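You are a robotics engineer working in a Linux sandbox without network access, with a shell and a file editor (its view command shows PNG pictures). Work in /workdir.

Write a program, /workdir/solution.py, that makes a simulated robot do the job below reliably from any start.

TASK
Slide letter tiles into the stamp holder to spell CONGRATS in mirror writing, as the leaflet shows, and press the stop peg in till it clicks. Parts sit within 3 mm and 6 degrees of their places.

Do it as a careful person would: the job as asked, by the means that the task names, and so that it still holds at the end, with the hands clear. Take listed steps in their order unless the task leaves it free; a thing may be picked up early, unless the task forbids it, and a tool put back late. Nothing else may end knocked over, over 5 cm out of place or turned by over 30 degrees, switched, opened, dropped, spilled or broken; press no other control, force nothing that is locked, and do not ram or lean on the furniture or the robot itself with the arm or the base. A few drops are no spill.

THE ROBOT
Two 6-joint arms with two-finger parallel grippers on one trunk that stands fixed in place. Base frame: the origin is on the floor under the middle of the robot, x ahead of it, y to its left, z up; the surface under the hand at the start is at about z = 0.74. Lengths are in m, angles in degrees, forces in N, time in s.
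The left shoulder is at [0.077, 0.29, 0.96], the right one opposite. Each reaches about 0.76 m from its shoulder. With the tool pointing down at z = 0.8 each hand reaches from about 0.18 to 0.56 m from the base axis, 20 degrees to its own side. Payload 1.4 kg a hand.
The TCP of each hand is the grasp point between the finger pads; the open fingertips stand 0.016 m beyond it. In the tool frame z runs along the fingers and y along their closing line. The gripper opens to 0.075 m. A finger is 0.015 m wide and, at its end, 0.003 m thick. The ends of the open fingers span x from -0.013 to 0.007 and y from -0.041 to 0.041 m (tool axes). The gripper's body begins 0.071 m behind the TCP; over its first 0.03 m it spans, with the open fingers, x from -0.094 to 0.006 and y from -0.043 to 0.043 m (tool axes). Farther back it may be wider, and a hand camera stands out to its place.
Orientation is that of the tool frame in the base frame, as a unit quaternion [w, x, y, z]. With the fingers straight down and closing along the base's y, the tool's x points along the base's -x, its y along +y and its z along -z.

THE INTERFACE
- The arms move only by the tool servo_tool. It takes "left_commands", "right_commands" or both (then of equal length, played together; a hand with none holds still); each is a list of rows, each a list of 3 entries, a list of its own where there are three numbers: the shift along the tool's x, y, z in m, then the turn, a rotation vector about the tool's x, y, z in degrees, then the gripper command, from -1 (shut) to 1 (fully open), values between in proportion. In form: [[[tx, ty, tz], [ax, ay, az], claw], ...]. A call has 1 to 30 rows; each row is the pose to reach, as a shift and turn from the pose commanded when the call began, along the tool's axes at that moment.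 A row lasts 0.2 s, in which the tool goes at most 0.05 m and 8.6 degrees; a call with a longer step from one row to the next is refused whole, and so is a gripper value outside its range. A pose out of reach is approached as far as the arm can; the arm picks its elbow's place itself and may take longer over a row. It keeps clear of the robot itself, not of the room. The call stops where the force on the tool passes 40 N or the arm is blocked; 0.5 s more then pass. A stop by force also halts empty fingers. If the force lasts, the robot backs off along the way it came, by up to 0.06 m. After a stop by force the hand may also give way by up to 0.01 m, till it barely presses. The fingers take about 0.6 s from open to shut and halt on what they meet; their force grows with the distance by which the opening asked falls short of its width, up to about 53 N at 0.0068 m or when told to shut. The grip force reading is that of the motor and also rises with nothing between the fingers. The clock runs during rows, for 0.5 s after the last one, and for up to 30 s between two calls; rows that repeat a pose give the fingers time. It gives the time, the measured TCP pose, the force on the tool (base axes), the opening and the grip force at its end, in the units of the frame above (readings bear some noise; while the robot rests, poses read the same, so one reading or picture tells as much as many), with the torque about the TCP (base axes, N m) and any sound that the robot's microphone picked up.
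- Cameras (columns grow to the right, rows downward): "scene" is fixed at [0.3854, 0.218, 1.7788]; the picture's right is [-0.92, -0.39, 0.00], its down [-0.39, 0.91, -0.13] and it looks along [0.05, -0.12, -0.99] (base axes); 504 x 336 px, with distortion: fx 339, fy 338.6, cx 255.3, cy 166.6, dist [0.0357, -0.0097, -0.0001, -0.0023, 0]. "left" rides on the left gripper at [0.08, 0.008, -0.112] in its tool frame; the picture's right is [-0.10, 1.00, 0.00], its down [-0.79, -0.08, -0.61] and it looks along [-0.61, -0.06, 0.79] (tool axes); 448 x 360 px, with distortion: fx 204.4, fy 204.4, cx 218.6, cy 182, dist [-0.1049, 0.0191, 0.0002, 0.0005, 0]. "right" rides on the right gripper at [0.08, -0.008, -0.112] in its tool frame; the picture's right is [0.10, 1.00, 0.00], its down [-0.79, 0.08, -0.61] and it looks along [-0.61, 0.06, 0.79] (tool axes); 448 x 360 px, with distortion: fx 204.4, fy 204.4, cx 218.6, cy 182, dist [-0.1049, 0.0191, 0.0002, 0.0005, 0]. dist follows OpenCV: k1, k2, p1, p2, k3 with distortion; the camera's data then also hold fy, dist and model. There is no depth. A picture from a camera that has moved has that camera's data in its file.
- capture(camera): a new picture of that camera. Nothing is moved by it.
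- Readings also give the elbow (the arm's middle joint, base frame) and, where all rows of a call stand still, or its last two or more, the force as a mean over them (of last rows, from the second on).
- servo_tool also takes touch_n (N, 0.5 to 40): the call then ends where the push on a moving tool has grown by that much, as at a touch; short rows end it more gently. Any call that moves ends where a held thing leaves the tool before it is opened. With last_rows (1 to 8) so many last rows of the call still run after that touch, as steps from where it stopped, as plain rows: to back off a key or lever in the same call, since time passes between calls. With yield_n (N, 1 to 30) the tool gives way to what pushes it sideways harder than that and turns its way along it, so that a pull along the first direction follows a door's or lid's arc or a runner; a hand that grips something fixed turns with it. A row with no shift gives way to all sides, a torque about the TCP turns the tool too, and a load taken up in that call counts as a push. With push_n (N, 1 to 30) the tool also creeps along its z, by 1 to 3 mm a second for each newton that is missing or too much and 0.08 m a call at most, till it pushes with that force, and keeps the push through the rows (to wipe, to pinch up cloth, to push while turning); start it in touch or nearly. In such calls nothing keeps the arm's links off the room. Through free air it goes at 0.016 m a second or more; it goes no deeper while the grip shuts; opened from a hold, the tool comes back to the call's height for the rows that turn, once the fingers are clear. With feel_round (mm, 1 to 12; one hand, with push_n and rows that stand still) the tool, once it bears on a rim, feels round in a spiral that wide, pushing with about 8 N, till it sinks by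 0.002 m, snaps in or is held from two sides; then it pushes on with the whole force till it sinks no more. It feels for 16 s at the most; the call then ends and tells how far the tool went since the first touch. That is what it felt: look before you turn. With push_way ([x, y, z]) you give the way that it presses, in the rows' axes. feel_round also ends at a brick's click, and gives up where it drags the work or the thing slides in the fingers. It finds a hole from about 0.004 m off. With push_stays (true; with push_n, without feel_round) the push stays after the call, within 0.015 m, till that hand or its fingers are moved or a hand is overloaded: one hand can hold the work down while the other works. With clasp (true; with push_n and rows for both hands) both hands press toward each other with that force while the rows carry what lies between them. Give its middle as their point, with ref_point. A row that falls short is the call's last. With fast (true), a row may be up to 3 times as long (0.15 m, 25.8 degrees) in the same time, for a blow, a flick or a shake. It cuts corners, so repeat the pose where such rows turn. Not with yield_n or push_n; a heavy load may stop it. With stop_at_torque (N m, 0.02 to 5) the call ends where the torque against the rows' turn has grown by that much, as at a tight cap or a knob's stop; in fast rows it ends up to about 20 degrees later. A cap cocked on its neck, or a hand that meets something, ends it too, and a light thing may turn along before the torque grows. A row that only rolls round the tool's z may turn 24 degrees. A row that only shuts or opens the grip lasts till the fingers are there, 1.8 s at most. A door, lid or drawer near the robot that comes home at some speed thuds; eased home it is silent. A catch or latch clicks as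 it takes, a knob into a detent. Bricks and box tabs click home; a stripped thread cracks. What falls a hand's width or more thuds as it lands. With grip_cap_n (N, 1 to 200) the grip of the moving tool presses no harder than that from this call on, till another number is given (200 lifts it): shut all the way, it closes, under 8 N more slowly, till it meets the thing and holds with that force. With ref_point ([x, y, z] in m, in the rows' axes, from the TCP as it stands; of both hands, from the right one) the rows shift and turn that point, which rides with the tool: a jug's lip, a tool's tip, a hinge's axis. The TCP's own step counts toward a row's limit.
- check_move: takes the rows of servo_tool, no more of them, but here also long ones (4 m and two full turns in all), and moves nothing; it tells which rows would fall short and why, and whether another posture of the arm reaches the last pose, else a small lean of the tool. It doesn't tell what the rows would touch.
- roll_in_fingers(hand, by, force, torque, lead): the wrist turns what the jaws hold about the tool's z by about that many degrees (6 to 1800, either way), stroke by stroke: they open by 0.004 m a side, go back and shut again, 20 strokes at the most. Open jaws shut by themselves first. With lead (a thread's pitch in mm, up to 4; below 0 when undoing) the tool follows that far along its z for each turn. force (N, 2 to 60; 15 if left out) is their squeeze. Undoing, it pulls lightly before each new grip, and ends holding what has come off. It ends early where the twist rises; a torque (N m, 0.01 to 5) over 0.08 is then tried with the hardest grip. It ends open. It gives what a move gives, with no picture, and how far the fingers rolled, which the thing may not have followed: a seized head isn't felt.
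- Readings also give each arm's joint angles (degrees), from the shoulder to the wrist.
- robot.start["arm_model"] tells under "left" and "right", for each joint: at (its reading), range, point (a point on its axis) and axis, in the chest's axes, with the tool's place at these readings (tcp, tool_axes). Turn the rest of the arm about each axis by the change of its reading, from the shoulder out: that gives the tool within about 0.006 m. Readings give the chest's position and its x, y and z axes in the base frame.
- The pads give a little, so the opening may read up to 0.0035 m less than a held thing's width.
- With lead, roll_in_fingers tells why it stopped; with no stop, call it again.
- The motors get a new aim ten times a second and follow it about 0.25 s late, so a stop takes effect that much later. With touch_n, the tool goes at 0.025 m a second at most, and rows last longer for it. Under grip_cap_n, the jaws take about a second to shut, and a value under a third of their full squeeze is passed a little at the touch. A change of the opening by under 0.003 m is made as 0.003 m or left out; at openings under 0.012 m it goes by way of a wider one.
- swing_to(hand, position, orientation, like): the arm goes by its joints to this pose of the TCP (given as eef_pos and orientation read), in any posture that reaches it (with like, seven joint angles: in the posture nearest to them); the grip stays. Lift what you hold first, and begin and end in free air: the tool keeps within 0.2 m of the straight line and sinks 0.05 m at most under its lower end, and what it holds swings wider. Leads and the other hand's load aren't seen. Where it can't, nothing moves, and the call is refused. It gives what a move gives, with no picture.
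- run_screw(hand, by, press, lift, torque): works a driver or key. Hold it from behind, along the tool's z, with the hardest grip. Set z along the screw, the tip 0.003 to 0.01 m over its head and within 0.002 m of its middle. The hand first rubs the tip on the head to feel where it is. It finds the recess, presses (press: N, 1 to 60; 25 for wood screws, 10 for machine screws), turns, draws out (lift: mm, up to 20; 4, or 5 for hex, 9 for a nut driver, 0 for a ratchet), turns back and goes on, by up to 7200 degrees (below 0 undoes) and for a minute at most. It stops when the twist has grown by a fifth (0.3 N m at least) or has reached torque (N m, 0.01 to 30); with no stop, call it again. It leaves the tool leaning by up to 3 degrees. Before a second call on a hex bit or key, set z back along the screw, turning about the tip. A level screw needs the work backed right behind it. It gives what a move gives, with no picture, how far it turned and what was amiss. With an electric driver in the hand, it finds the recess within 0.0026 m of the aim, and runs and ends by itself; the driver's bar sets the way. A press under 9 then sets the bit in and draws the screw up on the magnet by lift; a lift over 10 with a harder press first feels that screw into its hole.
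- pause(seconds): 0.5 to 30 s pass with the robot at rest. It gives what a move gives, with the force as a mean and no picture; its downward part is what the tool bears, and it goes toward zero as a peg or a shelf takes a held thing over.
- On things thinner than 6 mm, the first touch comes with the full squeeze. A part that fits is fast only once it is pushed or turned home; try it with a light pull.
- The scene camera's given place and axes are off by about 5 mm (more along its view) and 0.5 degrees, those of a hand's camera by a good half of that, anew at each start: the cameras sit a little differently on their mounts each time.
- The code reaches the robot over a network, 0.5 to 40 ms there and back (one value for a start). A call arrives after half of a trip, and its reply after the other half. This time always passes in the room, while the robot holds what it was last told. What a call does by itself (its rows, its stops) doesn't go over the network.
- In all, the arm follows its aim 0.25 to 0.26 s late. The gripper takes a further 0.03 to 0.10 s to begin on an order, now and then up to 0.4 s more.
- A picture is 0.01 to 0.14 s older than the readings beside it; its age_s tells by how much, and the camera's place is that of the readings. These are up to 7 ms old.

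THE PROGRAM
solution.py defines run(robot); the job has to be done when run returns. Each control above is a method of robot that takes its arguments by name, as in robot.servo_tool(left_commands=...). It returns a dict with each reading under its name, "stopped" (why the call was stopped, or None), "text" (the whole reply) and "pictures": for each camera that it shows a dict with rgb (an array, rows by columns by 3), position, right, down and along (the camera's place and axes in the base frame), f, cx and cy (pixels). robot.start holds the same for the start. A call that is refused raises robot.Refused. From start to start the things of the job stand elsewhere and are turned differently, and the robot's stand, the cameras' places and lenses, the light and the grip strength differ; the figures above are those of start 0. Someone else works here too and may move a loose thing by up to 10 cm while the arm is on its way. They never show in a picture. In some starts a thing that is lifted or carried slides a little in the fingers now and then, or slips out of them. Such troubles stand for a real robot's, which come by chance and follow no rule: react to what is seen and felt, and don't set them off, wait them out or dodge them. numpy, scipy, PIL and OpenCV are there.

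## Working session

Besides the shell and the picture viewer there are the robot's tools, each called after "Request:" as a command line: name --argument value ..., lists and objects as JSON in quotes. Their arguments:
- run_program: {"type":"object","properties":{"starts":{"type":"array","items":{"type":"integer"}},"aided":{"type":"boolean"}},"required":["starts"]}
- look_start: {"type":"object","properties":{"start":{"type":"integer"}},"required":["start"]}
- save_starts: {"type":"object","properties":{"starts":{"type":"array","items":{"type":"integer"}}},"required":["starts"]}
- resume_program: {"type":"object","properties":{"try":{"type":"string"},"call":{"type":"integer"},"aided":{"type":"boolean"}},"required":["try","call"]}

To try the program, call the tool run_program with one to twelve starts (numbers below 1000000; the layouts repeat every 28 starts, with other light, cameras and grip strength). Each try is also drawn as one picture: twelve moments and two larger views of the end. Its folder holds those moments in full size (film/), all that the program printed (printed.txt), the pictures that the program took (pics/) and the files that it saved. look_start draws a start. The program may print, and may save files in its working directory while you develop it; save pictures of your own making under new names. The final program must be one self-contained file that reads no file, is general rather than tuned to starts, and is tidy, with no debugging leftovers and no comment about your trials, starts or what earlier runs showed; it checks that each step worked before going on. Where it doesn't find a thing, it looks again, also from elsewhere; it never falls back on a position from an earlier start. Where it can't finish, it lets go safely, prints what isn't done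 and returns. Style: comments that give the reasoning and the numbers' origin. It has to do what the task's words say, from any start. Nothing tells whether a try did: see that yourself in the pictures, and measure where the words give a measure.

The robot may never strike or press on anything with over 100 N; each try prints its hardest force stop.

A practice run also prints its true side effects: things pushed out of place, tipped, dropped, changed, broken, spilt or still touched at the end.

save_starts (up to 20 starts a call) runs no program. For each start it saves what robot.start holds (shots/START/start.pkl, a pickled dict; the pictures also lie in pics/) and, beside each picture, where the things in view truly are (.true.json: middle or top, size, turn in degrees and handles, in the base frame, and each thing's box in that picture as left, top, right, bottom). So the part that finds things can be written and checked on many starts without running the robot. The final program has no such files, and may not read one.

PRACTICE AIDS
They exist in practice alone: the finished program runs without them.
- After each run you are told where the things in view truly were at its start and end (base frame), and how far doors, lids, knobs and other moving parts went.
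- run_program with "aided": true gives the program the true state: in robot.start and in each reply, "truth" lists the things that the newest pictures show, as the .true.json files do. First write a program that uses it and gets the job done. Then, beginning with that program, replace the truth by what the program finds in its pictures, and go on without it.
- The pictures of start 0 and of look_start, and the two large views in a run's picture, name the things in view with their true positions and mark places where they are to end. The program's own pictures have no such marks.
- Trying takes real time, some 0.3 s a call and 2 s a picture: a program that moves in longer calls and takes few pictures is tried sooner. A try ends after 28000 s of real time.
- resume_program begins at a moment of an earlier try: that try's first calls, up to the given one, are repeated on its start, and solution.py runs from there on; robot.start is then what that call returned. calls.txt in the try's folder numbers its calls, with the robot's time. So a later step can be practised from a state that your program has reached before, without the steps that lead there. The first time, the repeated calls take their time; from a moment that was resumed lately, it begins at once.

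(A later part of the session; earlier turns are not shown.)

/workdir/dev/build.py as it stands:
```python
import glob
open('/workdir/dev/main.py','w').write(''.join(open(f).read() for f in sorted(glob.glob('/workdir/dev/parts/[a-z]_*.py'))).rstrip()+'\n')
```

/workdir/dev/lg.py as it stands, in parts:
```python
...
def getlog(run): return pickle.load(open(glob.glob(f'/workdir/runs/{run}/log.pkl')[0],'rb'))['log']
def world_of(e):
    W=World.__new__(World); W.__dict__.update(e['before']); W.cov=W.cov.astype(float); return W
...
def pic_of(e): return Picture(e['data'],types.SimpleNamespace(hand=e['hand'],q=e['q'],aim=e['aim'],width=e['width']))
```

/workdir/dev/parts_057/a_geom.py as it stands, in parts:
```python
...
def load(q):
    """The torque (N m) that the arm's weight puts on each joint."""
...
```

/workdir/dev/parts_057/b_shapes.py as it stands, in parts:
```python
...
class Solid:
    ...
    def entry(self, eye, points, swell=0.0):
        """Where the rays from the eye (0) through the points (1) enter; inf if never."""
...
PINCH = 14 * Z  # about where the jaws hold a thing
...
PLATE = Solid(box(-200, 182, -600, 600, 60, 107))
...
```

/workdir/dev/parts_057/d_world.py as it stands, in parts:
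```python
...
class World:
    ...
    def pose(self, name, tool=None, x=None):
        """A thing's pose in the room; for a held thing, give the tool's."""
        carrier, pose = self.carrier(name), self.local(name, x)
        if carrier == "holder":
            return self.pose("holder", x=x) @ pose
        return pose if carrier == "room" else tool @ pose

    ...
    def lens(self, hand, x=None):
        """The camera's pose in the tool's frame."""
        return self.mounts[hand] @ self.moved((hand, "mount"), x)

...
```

View /workdir/runs/058_start315/film.png

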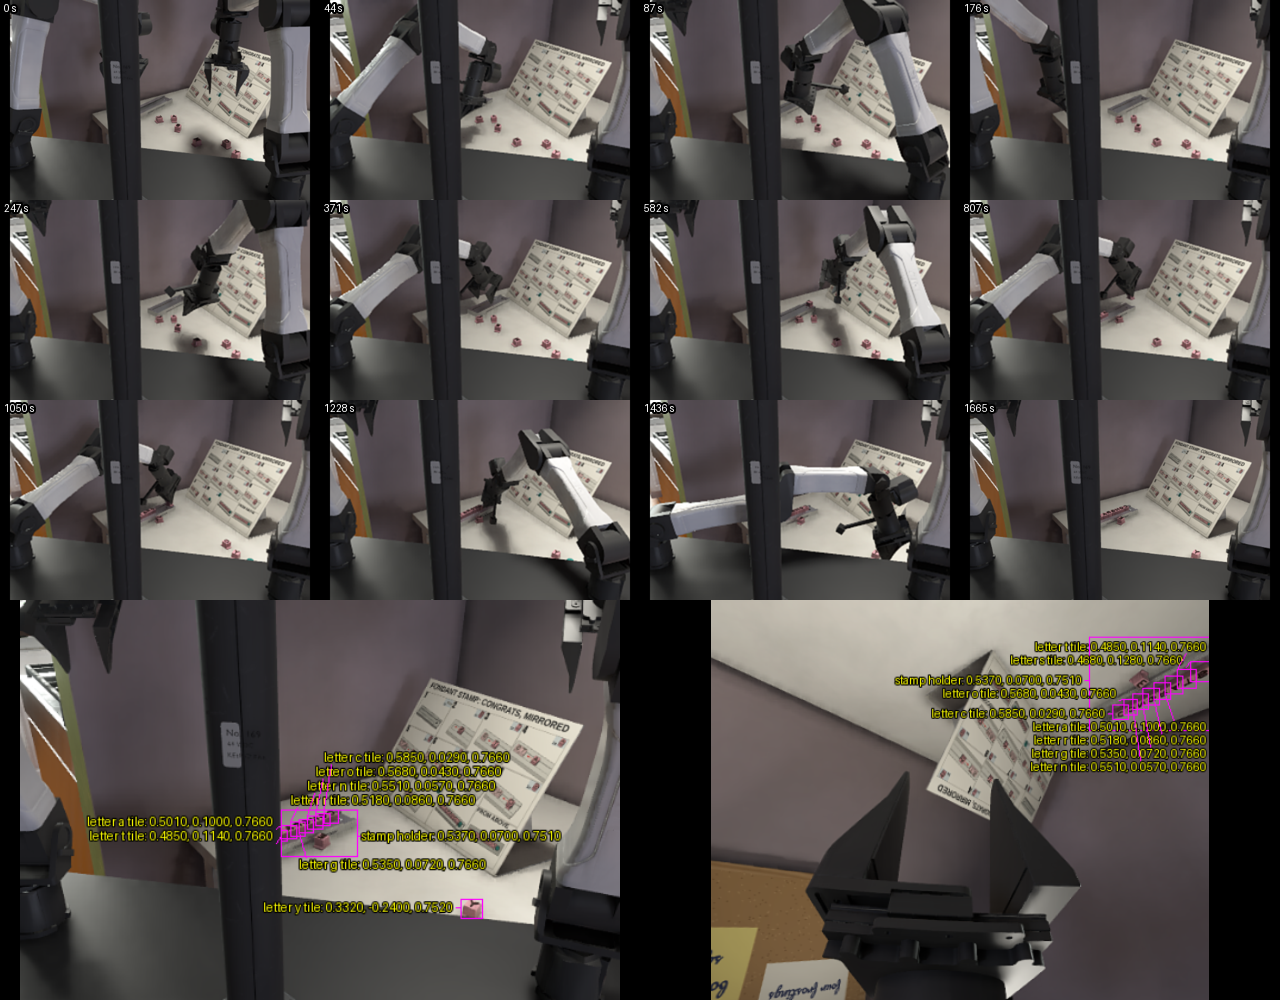

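```bash
cd /workdir; sed -n "/== take \['G/,\$p" runs/058_start270/trace.txt | sed 's/share //; s/  */ /g; s/ F \[.*//' | cut -c1-150 | head -40; python - <<'E'
import pickle
from PIL import Image, ImageDraw
L=pickle.load(open('runs/058_start270/log.pkl','rb'))['log'] if 0 else None
E
cat dev/lg.py | head -40; cat dev/mont.py | head -40
```

```text
== take ['G'] at call 331
== drag ['G'] at call 331
 334 approach l G w53.8 0.98 h -1.00 est [354.6 -59.5 0. 0. 0. -80.7] true [354.4 -57.7] z0 yaw-80 tilt0
 341 approach l G w0.0 -1.00 h 0.86 est [354.5 -59.5 0. 0. 0. -80.7] true [354.4 -57.7] z0 yaw-80 tilt0
 344 approach l G w0.0 -1.00 h 0.79 est [354.5 -59.5 0. 0. 0. -80.7] true [354.4 -57.7] z0 yaw-80 tilt0
 349 stroke l G w54.1
== search ['G'] at call 349
 355 search r G w38.0 0.96 h -1.00 est [345.4 -35.9 0. 0. 0. -79.6] true [344.9 -34.3] z0 yaw-80 tilt0
 357 search r G w38.0 0.96 h -1.00 est [345.3 -35.9 0. 0. 0. -79.6] true [344.9 -34.3] z0 yaw-80 tilt0
== take ['G'] at call 357
== drag ['G'] at call 357
 363 approach l G w54.1 0.96 h 0.30 est [345.4 -35.6 0. 0. 0. -78.9] true [344.9 -34.3] z0 yaw-80 tilt0
 369 approach l G w0.0 1.00 h -1.00 est [345.5 -35.4 0. 0. 0. -79.5] true [344.9 -34.3] z0 yaw-80 tilt0
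 373 approach l G w0.0 -1.00 h -1.00 est [345.5 -35.5 0. 0. 0. -79.5] true [344.9 -34.3] z0 yaw-80 tilt0
 379 stroke l G w54.1 0.93 h -1.00 est [338.7 -13.2 0. 0. 0. -68. ] true [337.9 -12.8] z0 yaw-67 tilt0
== take ['G'] at call 379
 382 approach l G w54.1 0.95 h -1.00 est [339. -13.7 0. 0. 0. -66.7] true [337.9 -12.8] z0 yaw-67 tilt0
 387 approach l G w54.1 0.00 h -1.00 est [339.1 -13.7 0. 0. 0. -66.7] true [337.9 -12.8] z0 yaw-67 tilt0
!! trouble G is not where it should be
== recover [] at call 387
 392 recover l w54.1
== search ['G'] at call 392
 398 search r G w38.0 1.00 h 0.70 est [338.8 -14.2 0. 0. 0. -66.8] true [337.9 -12.8] z0 yaw-67 tilt0
 400 search r G w38.0 1.00 h 0.78 est [338.7 -14.2 0. 0. 0. -66.9] true [337.9 -12.8] z0 yaw-67 tilt0
== take ['G'] at call 400
 406 approach l G w54.1 0.00 h -1.00 est [338.7 -14.2 0. 0. 0. -66.9] true [337.9 -12.8] z0 yaw-67 tilt0
!! trouble G is not where it should be
== recover [] at call 406
 411 recover l w54.1
== search ['G'] at call 411
 417 search r G w38.0 0.96 h -1.00 est [338.9 -14. 0. 0. 0. -67.6] true [337.9 -12.8] z0 yaw-67 tilt0
 419 search r G w38.0 0.96 h -1.00 est [339. -14.1 0. 0. 0. -67.6] true [337.9 -12.8] z0 yaw-67 tilt0
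== take ['G'] at call 419
 425 approach l G w54.1 0.00 h -1.00 est [339. -14.1 0. 0. 0. -67.6] true [337.9 -12.8] z0 yaw-67 tilt0
!! trouble G is not where it should be
== recover [] at call 425
 430 recover l w54.1
== search ['G'] at call 430
 433 search l G w54.1 0.96 h 0.57 est [338.9 -13.7 0. 0. 0. -68. ] true [337.9 -12.8] z0 yaw-67 tilt0
 435 search l G w54.1 0.98 h 0.59 est [339. -13.9 0. 0. 0. -67.8] true [337.9 -12.8] z0 yaw-67 tilt0
from data import *
np.set_printoptions(precision=1)
def getlog(run): return pickle.load(open(glob.glob(f'/workdir/runs/{run}/log.pkl')[0],'rb'))['log']
def world_of(e):
    W=World.__new__(World); W.__dict__.update(e['before']); W.cov=W.cov.astype(float); return W
import types
def pic_of(e): return Picture(e['data'],types.SimpleNamespace(hand=e['hand'],q=e['q'],aim=e['aim'],width=e['width']))
# usage: mont.py run first last [scale] -> dev/m.png from the run's own pictures
import cv2,glob,sys,numpy as np
run,a,b=sys.argv[1],int(sys.argv[2]),int(sys.argv[3])
fs=[f for f in sorted(glob.glob(f'/workdir/runs/{run}/pics/*.png'),key=lambda f:int(f.split('/')[-1].split('_')[0])) if a<=int(f.split('/')[-1].split('_')[0])<=b][:8]
ims=[]
for f in fs:
    im=cv2.resize(cv2.imread(f),(448,360)); cv2.putText(im,f.split('/')[-1],(4,16),0,.55,(0,255,255)); ims.append(im)
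ims+=[ims[0]*0]*(-len(ims)%4)
cv2.imwrite('/workdir/dev/m.png',np.vstack([np.hstack(ims[i:i+4]) for i in range(0,len(ims),4)]))
```

```bash
cd /workdir; sed -n 1,54p dev/parts/g_job.py; sed -n 100,185p dev/parts/g_job.py
```

```text
# -------------------------------------------------------------------------- the job

# Views for the left hand (x, y, z, yaw, tilt, lean); the right one's mirror them. They keep
# high and near the robot, and turn the wrist every way, which brings out the arm's errors.
SURVEY = [(270, 190, 160, 0, -5, 0), (330, 170, 130, 70, 5, -15), (400, 130, 125, -5, 18, 0),
          (400, 60, 115, 60, 0, -22), (410, -10, 115, -115, 0, 22), (310, 80, 110, -30, -20, 0),
          (290, -30, 150, -75, 5, 5), (400, -50, 150, -30, 15, -15)]
SUBSETS = [list(some) for n in range(1, 5) for some in itertools.combinations(range(6), n)]
LEAST_STEP = np.array([0.15, 0.45, 0.45, 0.45, 0.45, 0.45])  # of a joint that breaks loose
# How closely a thing is lined up over its seat (x, y, z and the turns about them): half
# of the play that the pin has in its hole, or a tile's foot between the bay's walls.
PEG_TOLERANCE, TILE_TOLERANCE = (0.8, 0.8, 2, 1.5, 1.5, 10), (2, 0.7, 2, 1.5, 1.5, 1.5)


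class Job:
    def __init__(self, robot):
        self.robot, self.world = robot, World(robot.start)
        self.plan = Planner(self.world)
        self.arms = {hand: Arm(robot, hand) for hand in SIDE}
        self.picture, self.views = None, []
        self.done, self.lost, self.taken_from = set(), {}, {}
        self.holder_lost, self.upset, self.jammed = True, False, None
        self.home, self.draws, self.fumbles = None, 0, 0

    # ---- moving

    def tool(self, arm):
        return self.world.tool(arm.hand, arm.q, arm.aim)

    def glide(self, arm, tool, step=10):
        arm.follow(self.plan.line(arm.hand, arm.q, tool, step))

    def rise(self, arm, height=28):
        self.glide(arm, raised(self.tool(arm), height))

    def travel(self, arm, tool):
        arm.follow(self.plan.route(arm.hand, arm.q, tool, max(arm.width, arm.opening)))

    def fold(self, arm, q):
        """Go straight by the joints; only for ways high above the table."""
        arm.follow(np.linspace(arm.q, q, int(np.abs(q - arm.q).max() / 5) + 3)[1:])

    def park(self, arm):
        """Fold an arm up over its own foot, out of the other's way."""
        if not arm.parked:
            q = np.array([10.0 * SIDE[arm.hand], -15, 85, 80, 0, 0])
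            if self.plan.wall:
                self.travel(arm, self.world.tool(arm.hand, q))
            else:
                self.fold(arm, q)
            arm.swing(q)
            arm.parked = True

    def use(self, hand):
                raise Trouble(f"{name} is not where it should be")

    def lose(self, name, pose):
        self.plan.vacated.append(pose[:3, 3])
        self.lost[name] = len(self.views), pose[None, :2, 3]
        del self.world.places[name]

    def survey(self):
        """Look the table over with both hands, and find the holder and the wall."""
        world, plan, pictures = self.world, self.plan, []
        if "holder" in world.places:
            believed = world.pose("holder")
            world.shake("holder", 60, 20)
        for hand, s in SIDE.items():
            arm = self.use(hand)
            arm.opening = 0
            self.park(arm)
            for view in SURVEY:  # after a failure, the views are varied
                change = min(plan.doubt, 1) * plan.random.uniform(-1, 1, 6) * (25, 25, 0, 15, 0, 0)
                x, y, z, yaw, tilt, lean = (view + change) * (1, s, 1, s, 1, s)
                self.fold(arm, backward(hand, hanging((x, y, z), yaw, tilt, lean), LOW[2]))
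                self.snap(arm)
                pictures.append(self.picture)
        self.holder_lost = world.find_holder(pictures) < FOUND
        for picture in pictures:
            world.update(picture)
        plan.wall = world.find_wall(pictures, [*plan.ground(), (60, 380), (60, -380)])
        if self.holder_lost:
            raise Trouble("the holder was not found")
        if self.home is None or norm((world.pose("holder") - believed)[:3, 3]) > 20:
            self.home, self.draws = world.pose("holder"), 3

    def search(self, name):
        """Look, view by view, at what has not been seen well since the thing went missing."""
        world, plan = self.world, self.plan
        since, around = self.lost.get(name, (0, plan.ground()))
        spots = combinations(range(135, 790, 30), range(-495, 500, 30), [10]).T
        weights = np.exp(-norm(spots[:, None, :2] - around).min(1) / 100)
        for _ in range(10):
            for view in self.views[since:]:
                tool = world.tool(view.hand, view.q, view.aim)
                weights *= 1 - plan.sight(view, tool[None], spots)[0]
            since = len(self.views)
            lenses = {view.hand: view for view in self.views}.values()
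            choices = [plan.viewpoint(view, spots, weights) for view in lenses]
            _, hand, tool = max(choices, key=lambda choice: choice[0])
            arm = self.use(hand)
            self.travel(arm, tool)
            self.snap(arm)
            if not world.carrier(name) and world.find_in_holder(self.picture, name) < FOUND:
                del world.places[name]
            if world.carrier(name):
                return self.confirm(arm, name)
        self.lost[name] = since, plan.ground()
        raise Trouble(f"{name} was not found")

    # ---- handling

    def approach(self, arm, name, hold, back, point, opening):
        """Bring the hand to a pose on a thing, from a pose farther back; both in its frame.

        The hand is aimed by this point of the thing.
        """
        world, plan = self.world, self.plan
        pose, point = world.pose(name), frame(point)
        blind = plan.blind(arm.hand, pose @ np.array([hold, back]), name).any()
        self.travel(arm, plan.overlook(arm.hand, arm.q, name) if blind else pose @ back)
        self.confirm(arm, name)
        now = world.pose(name) @ hold
        if (norm((now - pose @ hold)[:3, 3]) > 15
                or np.isinf(plan.cost(arm.hand, now[None], min(opening, NARROW), [name], 0))):
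            raise Trouble(f"the way to {name} has changed")
        if opening != arm.opening:
            arm.grip(opening)
        if blind:
            self.travel(arm, world.pose(name) @ back)
        rider = inv(hold) @ point
        self.settle(arm, world.pose(name) @ back @ rider, rider, (3, 3, 8, 3, 3, 4))
        self.glide(arm, world.pose(name) @ hold, 5)
        for _ in range(3):
            self.confirm(arm, *([] if blind or not opening else [name]))
            if self.settle(arm, world.pose(name) @ point, rider, (2, 2, 1.5, 2, 2, 3)):
                break
        if norm((self.tool(arm) @ rider - world.pose(name) @ point)[:3, 3]) > 6:
            raise Trouble(f"the hand could not be lined up with {name}")
```

```bash
cd /workdir; cat dev/parts/e_plan.py
```

```text
# ------------------------------------------------------------------------- planning

NARROW, WIDE = 38, 54  # openings: 8 or 16 mm to spare on either side of a tile or the knob
SET_X = 104  # a tile is set down as near the bay's wide mouth as it stands safely
RUN_UP = 9  # the fingers come down this far behind a tile that they are to push
HOVER = 6  # and are lined up this high over one that they are to drag
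BACK = frame((0, 0, -35))  # the tool drawn back along its fingers
MIDDLE = np.array([400, 0, 0])  # both arms reach this easily
# The plate that the arms stand on, their feet, and the points of a hand that the robot
# keeps clear of these; fitted to what check_move allows.
TRUNK = Solid(box(-200, 163, -600, 600, 50, 120),
              *(prism(arc(60, y, 60, 60), 100, 300) for y in (-300, 300)))
GUARD = np.vstack([ribs(FULL_WIDTH, 4), box(-93, 6, -63, 63, -70, -50),
                   box(-68, -20, -24, 24, -200, -100), box(72, 98, -10, 10, -132, -108)])
WRIST, WRIST_BULK = np.array([-TCP, -TCP - LINKS[4]]), 75  # its two motors, in tool axes


def trunk_gap(hand, q):
    """How far the robot itself takes a hand to be from its body; it goes by the readings."""
    return TRUNK.distance(apply(forward(hand, q), GUARD)).min(-1)


def raised(pose, height):
    return frame(np.multiply.outer(height, Z)) @ pose


def fingertips(yaw, tilt, lean, height):
    """Tool poses with the lowest part of the shut fingertips at this height over the origin."""
    poses = hanging((0, 0, 0), yaw, tilt, lean)
    corners = apply(poses, ribs(0, 2))
    lowest = corners[..., 2:] < corners[..., 2:].min(1, keepdims=True) + 0.5
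    return frame(height * Z - (corners * lowest).sum(1) / lowest.sum(1)) @ poses


def grips(name):
    """Tool poses, in a thing's frame, that hold it; and a cost, least when nearly upright.

    The fingertips stay 8.5 mm above its underside, which is 4 mm clear of the bay's walls.
    """
    yaws, xs, heights = {"peg": (range(0, 360, 15), [0], (PIN + 8.5, PIN + 12.5)),
                         "holder": ((0, 180), range(-80, 41, 20), [8.5])}.get(
                             name, (range(0, 360, 90), [0], [8.5]))
    yaw, tilt, x, height = combinations(yaws, range(-30, 51, 5), xs, heights)
    # The knob ends next to a tile, so the wedge of each finger is centred on it.
    shift = np.clip(2 - tilt / 10, -1, 2) * (name == "peg")
    poses = hanging(np.outer(x, X), yaw, tilt) @ frame(np.outer(shift, X) + (6 - TIP) * Z)
    lowest = apply(poses, finger(0))[..., 2].min(-1)
    cost = ((tilt - 5) / 35) ** 2 + np.abs(x) / 100 + (height - heights[0]) / 8
    return raised(poses, height - lowest), cost


def pushers():
    """Poses of the shut fingers against a tile's rear face, in its frame; and a cost.

    Side by side they push it squarely. Their tips ride just above the holder's lips. A
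    flank that overhangs the tile bears on its top edge and tends to ride up over it.
    """
    yaw, tilt, lean = combinations(range(0, 360, 15), range(-30, 46, 15), range(-30, 31, 15))
    poses = fingertips(yaw, tilt, lean, 8)
    x, y, z = np.moveaxis(apply(poses, ribs(0, 77)), -1, 0)
    tips = apply(poses, ribs(0, 2)[ribs(0, 2)[:, 2] == TIP])[..., 0].min(1)
    x[z > TILE_TOP] = np.inf
    front = x < x.min(1, keepdims=True) + 1
    poses[:, 0, 3] += HALF - x.min(1)
    poses[:, 1, 3] -= (y * front).sum(1) / front.sum(1)
    overhang = np.arctan2(np.maximum(tips - x.min(1), 0), TILE_TOP - 8)
    askew = 2 * np.sin(np.radians(yaw)) ** 2 + ((tilt - 5) / 45) ** 2 + (lean / 30) ** 2
    return poses, askew + 8 * np.sin(overhang) ** 2


PUSHERS = pushers()


class Trouble(Exception):
    """A step cannot be done, or did not go as planned."""


class Planner:
    """Chooses poses of a hand, by reach and by clearance from what the world holds.

    Costs share one scale: 3 at a joint's limit or an obstacle, 1 for 35 degrees of tilt,
    6 for having to stand a tile down and take it anew.
    """

    def __init__(self, world):
        self.world, self.vacated, self.block, self.wall = world, [], None, None
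        self.random, self.doubt = np.random.default_rng(0), 0

    def resting(self):
        """The poses of the things that no hand holds."""
        world = self.world
        return {name: world.pose(name) for name in world.places if world.carrier(name) not in SIDE}

    def obstacles(self, skip):
        things = self.resting()
        if self.world.carrier("peg") == "room":
            self.block = frame((*things["peg"][:2, 3], 0))
        solids = [(SOLIDS[name], pose) for name, pose in things.items() if name not in skip]
        return solids + [(BLOCK, self.block)] * (self.block is not None)

    def room_at(self, spots, skip):
        """How far spots on the table are from all things."""
        return np.min([solid.distance(apply(inv(pose), spots * (1, 1, 0) + 2 * Z))
                       for solid, pose in self.obstacles(skip)], 0)

    def ground(self):
        """Points of the table where things of the job stand or stood."""
        points = [apply(pose, SOLIDS[name].corners if name == "holder" else np.zeros((1, 3)))
                  for name, pose in self.resting().items()]
        return np.vstack(self.vacated + points)[:, :2]

    def beyond(self, points, robot=True):
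        """How far points lie outside the area that these, and the robot's front, span."""
        front = [(60, 300), (60, -300), (400, 130), (400, -130)] * robot
        fence = ConvexHull([*self.ground(), *front]).equations
        return (points[..., :2] @ fence[:, :2].T + fence[:, 2]).max(-1)

    def clearance(self, tools, width, held=None, skip=()):
        """The least gap between the hand, with what it holds, and anything else."""
        parts = [*gripper(width), CAMERA]
        if held:
            parts.append(apply(self.world.local(held), SOLIDS[held].corners))
        hand = Solid(*parts)
        points = apply(tools, hand.corners)
        # Outside that area stand the walls and the leaflet, which leans back by 20 degrees.
        gap = np.minimum(points[..., 2], 40 + 0.36 * points[..., 2] - self.beyond(points)).min(-1)
        out, wall = self.wall
        bulk = np.hstack([points @ out, apply(tools, WRIST) @ out + WRIST_BULK]).max(-1)
        gap = np.minimum(gap, wall - bulk)
        for solid, pose in self.obstacles(skip):
            local = inv(pose) @ tools
            near = norm(local[:, :2, 3]) < 300
            if near.any():
                gaps = (hand.distance(apply(inv(local[near]), solid.corners)),
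                        solid.distance(apply(local[near], hand.corners)))
                gap[near] = np.minimum(gap[near], np.hstack(gaps).min(-1))
        return gap

    def strain(self, hand, tools, spare=2):
        """How near to its limits the arm is at each pose; inf out of reach."""
        q = self.world.joints(hand, tools)
        short = norm(self.world.tool(hand, q)[..., :3, 3] - tools[..., :3, 3])
        least = np.minimum(slack(q), trunk_gap(hand, q) - 4)
        return np.where((least > spare) & (short < 1), 3 * np.exp(-np.abs(least) / 12), np.inf)

    def cost(self, hand, tools, width, skip, spare=2):
        """The same with the nearness of obstacles added; inf without that many mm to spare."""
        cost = self.strain(hand, tools, spare)
        reached = np.isfinite(cost)
        if reached.any():
            gap = self.clearance(tools[reached], width, skip=skip)
            cost[reached] += np.where(gap > spare, 3 * np.exp(-np.abs(gap) / 4), np.inf)
        return cost

    def blind(self, hand, tools, name):
        """From which of these poses the robot's plate hides a thing."""
        cameras = (tools @ self.world.lens(hand))[..., :3, 3]
        return PLATE.entry(self.world.pose(name)[:3, 3] + PINCH, cameras, 6) < 1

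    def choose(self, costs):
        """The hand and index of the least cost, or None. After failures, chance has a say."""
        costs = {hand: cost + self.doubt * self.random.random(cost.shape)
                 for hand, cost in costs.items()}
        hand = min(costs, key=lambda hand: costs[hand].min())
        return (hand, costs[hand].argmin()) if np.isfinite(costs[hand].min()) else None

    def line(self, hand, q, tool, step):
        """Joint angles that take the TCP straight to a pose; the joints share the turn evenly."""
        world = self.world
        start, end = world.tool(hand, q)[:3, 3], world.joints(hand, tool)
        n = int(max(norm(tool[:3, 3] - start) / step, np.abs(end - q).max() / step * 3.5)) + 1
        poses = world.tool(hand, np.linspace(q, end, n + 1)[1:])
        poses[:, :3, 3] = np.linspace(start, tool[:3, 3], n + 1)[1:]
        return np.clip(world.joints(hand, poses), LOW, HIGH)

    def route(self, hand, q, tool, width):
        """The lowest way up, across and down to a pose that keeps 14 mm clear, or else the best."""
        start, held, routes = self.world.tool(hand, q), self.world.held(hand), []
        for height, inwards in itertools.product((0, 70, 95, 130, 180), (0, 0.5)):
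            up, over = (raised(pose, max(0, height - pose[2, 3])) for pose in (start, tool))
            half = self.world.tool(hand, self.world.joints(hand, np.array([up, over])).mean(0))
            half[:3, 3] = (up + over)[:3, 3] / 2
            half[:2, 3] += inwards * (MIDDLE - half[:3, 3])[:2]
            legs = [q[None]]
            for pose in (up, half, over, tool):
                legs.append(self.line(hand, legs[-1][-1], pose, 20))
            across = np.vstack([legs[1][-1], *legs[2:4]])
            gap = self.clearance(self.world.tool(hand, across), width, held)
            gap = min(gap.min(), trunk_gap(hand, across).min())
            # Short waits at the corners keep them from being cut when the path is smoothed.
            path = [legs[1], [legs[1][-1]] * 2, *legs[2:4], [legs[3][-1]] * 2, legs[4]]
            routes.append((gap - height / 100 - inwards, np.vstack(path)))
            if gap > 14:
                break
        return max(routes, key=lambda route: route[0])[1]

    def seats(self, name):
        """Where a thing goes in, in the holder's frame, each way round that will do."""
        if name == "peg":
            return frame((HOLE, 0, FLOOR - PIN), np.outer(range(0, 360, 15), Z))
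        return frame((SET_X, 0, FLOOR), np.outer((0, 180) if name in REVERSIBLE else (0,), Z))

    def seating(self, hand, name, holds, spare=2):
        """The cost of seating a thing, each way round (rows), with each of these grips.

        A picture tells depth poorly, so the camera had better not look across the slot.
        """
        seats = self.seats(name)[:, None]
        sight = unit((seats @ holds @ self.world.lens(hand) - seats)[..., :3, 3])
        tools = (self.world.pose("holder") @ seats @ holds).reshape(-1, 4, 4)
        # With the round peg, most of these poses are the same.
        _, some, like = np.unique(tools.round(2) + 0, True, True, axis=0)
        costs = [self.cost(hand, tools[some], width, [name], spare) for width in (2 * HALF, NARROW)]
        return np.max(costs, 0)[like].reshape(sight.shape[:2]) + 2 * sight[..., 1] ** 2

    def grip(self, name):
        """The hand and grip to take a thing with, best one that can seat it too; or None."""
        holds, own = grips(name)
        tools, costs = self.world.pose(name) @ holds, {}
        above = raised(tools, 30)
        detour = np.inf if name == "peg" else 6  # the peg cannot be stood down on the way
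        for hand in SIDE:
            costs[hand] = own + self.cost(hand, tools, NARROW, [name])
            costs[hand] += np.minimum(self.seating(hand, name, holds).min(0), detour)
            costs[hand] += 4 * (self.blind(hand, tools, name) | self.blind(hand, above, name))
            costs[hand][np.isinf(self.strain(hand, above, -2))] = np.inf
            # With the elbow near 30 degrees, an aim 1 mm off drops or lifts the hand by 10 mm.
            straight = self.world.joints(hand, tools)[:, 2] < 38 - 2 * self.doubt
            costs[hand][straight] += 6 if name == "peg" else np.inf  # a tile can be dragged
        choice = self.choose(costs)
        return choice and (choice[0], holds[choice[1]])

    def stopover(self, hand, name):
        """Where to stand a held tile down so that the next grip can seat it."""
        holds, own = grips(name)
        x, y, yaw = self.random.uniform((200, -350, 0), (620, 350, 360), (6000, 3)).T
        poses = frame(np.transpose([x, y, 0 * x]), np.outer(yaw, Z))
        spots = poses[:, :3, 3]  # open fingers need 36 mm round a tile's middle
        poses = poses[(self.room_at(spots, [name]) > 36) & (self.beyond(spots, False) < 0)][:250]
        cost = self.cost(hand, poses @ inv(self.world.local(name)), NARROW, [name])
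        later = {other: own + self.seating(other, name, holds).min(0) for other in SIDE}
        # All are ranked by reach alone, which is quick; the best of them by clearance too.
        tools = poses[:, None] @ holds
        rough = [later[other] + self.strain(other, tools) for other in SIDE]
        best = np.argsort(cost + np.min(rough, (0, 2)))[:20]
        fine = [later[other] + self.cost(other, tools[best], NARROW, [name]) for other in SIDE]
        cost = cost[best] + np.min(fine, (0, 2))
        if np.isinf(cost).all():
            raise Trouble(f"no place was found to take {name} from anew")
        return poses[best[cost.argmin()]]

    def way_in(self, name):
        """The way to drag a tile towards the middle that crowds other things least."""
        place = self.world.pose(name)[:3, 3]
        angle, length = combinations(range(-75, 76, 15), (25, 45, 70, 95))
        ways = turn(Z, angle)[:, :3, :3] @ unit(MIDDLE - place) * length[:, None]
        room = self.room_at(place + np.linspace(ways / 4, ways, 7), [name])
        # Its foot sweeps 20 mm round its middle, and open fingers need 36 mm at the end.
        lacks = 23 - room.min(0), 36 - room[-1], self.beyond(place + ways, False) - 5
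        crowding = (30, 3, 10) @ np.maximum(lacks, 0)
        return ways[np.argmin(norm(place + ways - MIDDLE) + crowding)]

    def poise(self, name, spot, way):
        """How shut fingertips can go this way from a spot; or None.

        Gives the hand, its pose on the spot, and the pose that it looks from beforehand.
        Lying on its side, the hand gets 30 mm farther out; it then looks from higher up,
        since one of the open fingers hangs low.
        """
        yaw, tilt, lean = np.hstack([
            combinations(range(0, 360, 15), range(-40, 61, 10), range(-50, 51, 10)),
            combinations(range(0, 360, 5), range(-20, 21, 5), np.r_[-70:-50:5, 55:75:5])])
        tools = frame(spot) @ fingertips(yaw, tilt, lean, 0)
        backs = raised(tools @ BACK, WIDE / 2 * (np.abs(lean) > 50))
        stations = backs, raised(tools, HOVER), tools, frame(way) @ tools
        command = frame(10 * unit(way) - 20 * Z) @ tools  # it runs ahead, to press and pull
        choice = self.choose({
            hand: np.max([self.cost(hand, poses, 0, [name]) for poses in stations], 0)
            + self.strain(hand, command) + 3 * self.blind(hand, backs, name)
            + (tilt**2 + lean**2) / 40**2 for hand in SIDE})
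        return choice and (choice[0], tools[choice[1]], backs[choice[1]])

    def overlook(self, hand, q, name):
        """A pose, not far from these joint angles, that shows a thing from steeply above."""
        spot = self.world.pose(name)[:3, 3] + PINCH
        yaw, tilt, lean, x, z = combinations(range(0, 360, 15), range(-30, 46, 15),
                                             range(-30, 31, 15), (0, 40), (65, 105))
        tools = hanging(spot, yaw, tilt, lean) @ frame(-np.transpose([x, 0 * x, z]))
        sight = (tools @ self.world.lens(hand))[:, :3, 3] - spot
        cost = self.cost(hand, tools, WIDE, []) + norm(self.world.joints(hand, tools) - q) / 60
        cost += 6 * (1 - unit(sight)[:, 2]) + norm(sight) / 100
        choice = self.choose({hand: np.where(self.blind(hand, tools, name), np.inf, cost)})
        if not choice:
            raise Trouble(f"{name} cannot be looked at")
        return tools[choice[1]]

    def pushing(self, hand, holder, start, name, skip):
        """The cost of each pusher, for sliding a tile from this x to its place."""
        poses, own = PUSHERS
        ends = [holder @ frame((x, 0, FLOOR)) @ poses for x in (start + RUN_UP, PLACES[name] - 4)]
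        return own + np.max([self.cost(hand, end, 0, skip) for end in ends], 0)

    def push(self, name):
        """The hand and pusher that slide a tile from where it is to its place."""
        holder, start = self.world.pose("holder"), self.world.local(name)[0, 3]
        choice = self.choose({hand: self.pushing(hand, holder, start, name, [name, "holder"])
                              for hand in SIDE})
        if not choice:
            raise Trouble(f"no hand can push {name} home")
        return choice[0], PUSHERS[0][choice[1]]

    def hardship(self, holder):
        """The cost of the hardest part of loading the holder, if it stood at this pose."""
        skip = ["holder", *self.world.loaded()]
        costs = [min(self.pushing(hand, holder, SET_X, WORD[0], skip).min() for hand in SIDE)]
        for name in (WORD[-1], "peg"):
            holds, own = grips(name)
            tools = holder @ self.seats(name)[0] @ holds
            costs.append(min((own + self.cost(hand, tools, NARROW, skip)).min() for hand in SIDE))
        return max(costs)

    def haul(self, goal):
        """The hand and grip to draw the holder to a pose with; None if the way is not free."""
        now, (holds, own) = self.world.pose("holder"), grips("holder")
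        skip = ["holder", *self.world.loaded()]
        others = np.vstack([apply(pose, solid.corners) for solid, pose in self.obstacles(skip)])
        way = frame(np.linspace(0, (goal - now)[:3, 3], 9)) @ now
        gaps = HOLDER.distance(apply(inv(way), others)).min(1)
        corners, (out, wall) = apply(goal, HOLDER.corners), self.wall
        # Towards the robot its end may go 60 mm past the outermost thing: at the worst it
        # then overhangs the table's edge by a quarter of its length.
        if (gaps.min() < np.clip(gaps[0] - 2, 0, 6) or (corners @ out).max() > wall - 5
                or self.beyond(corners).max() > 20 or self.beyond(corners, False).max() > 60):
            return None
        stations = (now, ["holder"]), (way[4], skip), (goal, skip)
        choice = self.choose({
            hand: np.max([self.cost(hand, pose @ holds, FULL_WIDTH, some)
                          for pose, some in stations], 0) + own for hand in SIDE})
        return choice and (choice[0], holds[choice[1]])

    def handier(self):
        """A pose nearby where an awkward holder is much easier to load; or None."""
        now, best = self.world.pose("holder"), None
        least = min(self.hardship(now), 100) - 1.5
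        for length, angle in itertools.product(range(30, 141, 10), range(0, 360, 5)):
            goal = frame(length * turn(Z, angle)[:3, 0]) @ now
            if (least > 2.5 or best is not None) and self.haul(goal):
                cost = self.hardship(goal) + length / 150
                if cost < least:
                    least, best = cost, goal
        return best

    def sight(self, view, tools, spots):
        """The chance that a tile at each spot would be read from each of these tool poses."""
        lens = self.world.lens(view.hand)
        cameras, local = tools @ lens, apply(inv(tools), spots)
        chance = np.clip((view.detail(cameras[:, None], spots) - 0.25) / 0.25, 0, 0.9)
        chance *= view.shows(apply(inv(lens), local), 25)
        chance[chance > 0] *= view.gripper.entry(lens[:3, 3], local[chance > 0], 10) > 1
        for row, camera in zip(chance, cameras):
            row[row > 0] *= PLATE.entry(camera[:3, 3], spots[row > 0], 6) > 1
        return chance

    def viewpoint(self, view, spots, weights):
        """The safe pose, of many drawn by chance, that shows most of these spots; and its worth."""
        hand = view.hand
        x, y, z, yaw, tilt, lean = self.random.uniform(
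            (200, -400, 70, -110, -25, -25), (700, 400, 160, 110, 35, 25), (2000, 6)).T
        yaw += np.degrees(np.arctan2(y - shoulder(hand)[1], x))
        tools = hanging(np.transpose([x, y, z]), yaw, tilt, lean)
        tools = tools[(self.strain(hand, tools) < 1.5) & (self.beyond(tools[:, :3, 3]) < 20)]
        worth = np.concatenate([self.sight(view, some, spots) @ weights
                                for some in np.array_split(tools, 20)])
        best = np.argsort(-worth)[:100]
        worth = np.where(self.clearance(tools[best], WIDE) > 15, worth[best], -1)
        return worth.max(), hand, tools[best[worth.argmax()]]
```

```bash
cd /workdir/dev; cat data.py | head -20; python - <<'E'
from lg import *
import cv2
L=getlog('058_start270'); ims=[]
for e in L:
    if e['kind']=='snap' and e['n'] in (382,387,406,425):
        W=world_of(e); im=e['data']['rgb'][...,::-1].copy(); P=pic_of(e)
        tool=W.tool(e['hand'],e['q'],e['aim']); cam=tool@W.lens(e['hand'])
        print(e['n'],'G',W.pose('G')[:3,3],'cam',cam[:3,3],'tool',tool[:3,3], 'entry',[PLATE.entry(W.pose('G')[:3,3]+z*Z,cam[None,:3,3],6) for z in (0,PINCH[2],24)])
        im=cv2.convertScaleAbs(im,alpha=1.5); cv2.putText(im,str(e['n']),(4,16),0,.55,(0,255,255)); ims.append(im)
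cv2.imwrite('/tmp/m.png',np.hstack(ims))
E
grep -n "PLATE\|PINCH" parts/*.py | head -20
```

```text
import sys,pickle,glob,time; sys.path.insert(0,'/workdir/dev')
import build
from main import *
np.set_printoptions(suppress=True,precision=2,linewidth=200)
def truths(tr):
    T={}
    for t in tr:
        n=t['name']; n=n[7].upper() if 'tile' in n else {'stamp holder':'holder','teal stop peg':'peg'}.get(n)
        if n: T[n]=frame([t['centre'][0]*1e3,t['centre'][1]*1e3,round(t['foot_top_z'][0]*1e3-740)],t['yaw']*Z)
    return T
def survey(run):
    log=pickle.load(open(f'/workdir/runs/{run}/log.pkl','rb')); T={}
    if isinstance(log,dict): log=log['log']
    else: log=[dict(hand=e['arm'],q=read_joints(e['arm'],e['last']),aim=e['qc'],reply=e['last'],pic=e['r']['pictures'][e['cam']],truth=e['r']['truth'],width=e['last'][e['arm']+'_grip_width']*1e3) for e in log if e['kind']=='cap' and e['cam']==e['arm']]
    for e in log: T={**T,**truths(e['truth'])}; e['T']=T
    for e in log: e['T']={**T,**e['T']}; e['P']=Picture(e['pic'],e['hand'],e['q'],e['aim'],e['width'])
    return log
RUNS=[r.split('/')[-1] for r in sorted(glob.glob('/workdir/runs/01[23]_*'))]
def told(p): return frame(room(p['position']),Rotation.from_matrix(np.array([p['right'],p['down'],p['along']]).T).as_rotvec(degrees=True))
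382 G [ 225.9 -212.8    0. ] cam [255.4 -75.4  78.3] tool [ 230.  -203.2   53.8] entry [array([inf]), array([inf]), array([inf])]
387 G [ 225.3 -212.8    0. ] cam [250.  -75.4  47.5] tool [ 225.8 -203.4   22.8] entry [array([inf]), array([inf]), array([inf])]
406 G [ 225.3 -212.1    0. ] cam [251.5 -75.6  80. ] tool [ 229.3 -204.    55.2] entry [array([inf]), array([inf]), array([inf])]
425 G [ 225.4 -212.4    0. ] cam [254.9 -71.4  67.8] tool [ 230.9 -201.1   54.4] entry [array([inf]), array([inf]), array([inf])]
parts/b_shapes.py:138:PINCH = 14 * Z  # about where the jaws hold a thing
parts/b_shapes.py:163:PLATE = Solid(box(-200, 182, -600, 600, 60, 107))
parts/c_picture.py:20:TEMPLATES = np.array([template(lines) for lines in GLYPHS.values()])
parts/c_picture.py:116:        match = TEMPLATES @ contrast(windows).T
parts/d_world.py:66:        normal, sight = back[:3, 1], unit((back @ self.lens(self.carrier(name)))[:3, 3] - PINCH)
parts/d_world.py:69:                  np.radians(angle) * np.cross(PINCH, normal))
parts/d_world.py:239:        keep &= PLATE.entry(camera[:3, 3], apply(camera @ poses[name], points)) > 1
parts/e_plan.py:158:        return PLATE.entry(self.world.pose(name)[:3, 3] + PINCH, cameras, 6) < 1
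parts/e_plan.py:285:        spot = self.world.pose(name)[:3, 3] + PINCH
parts/e_plan.py:361:            row[row > 0] *= PLATE.entry(camera[:3, 3], spots[row > 0], 6) > 1
```

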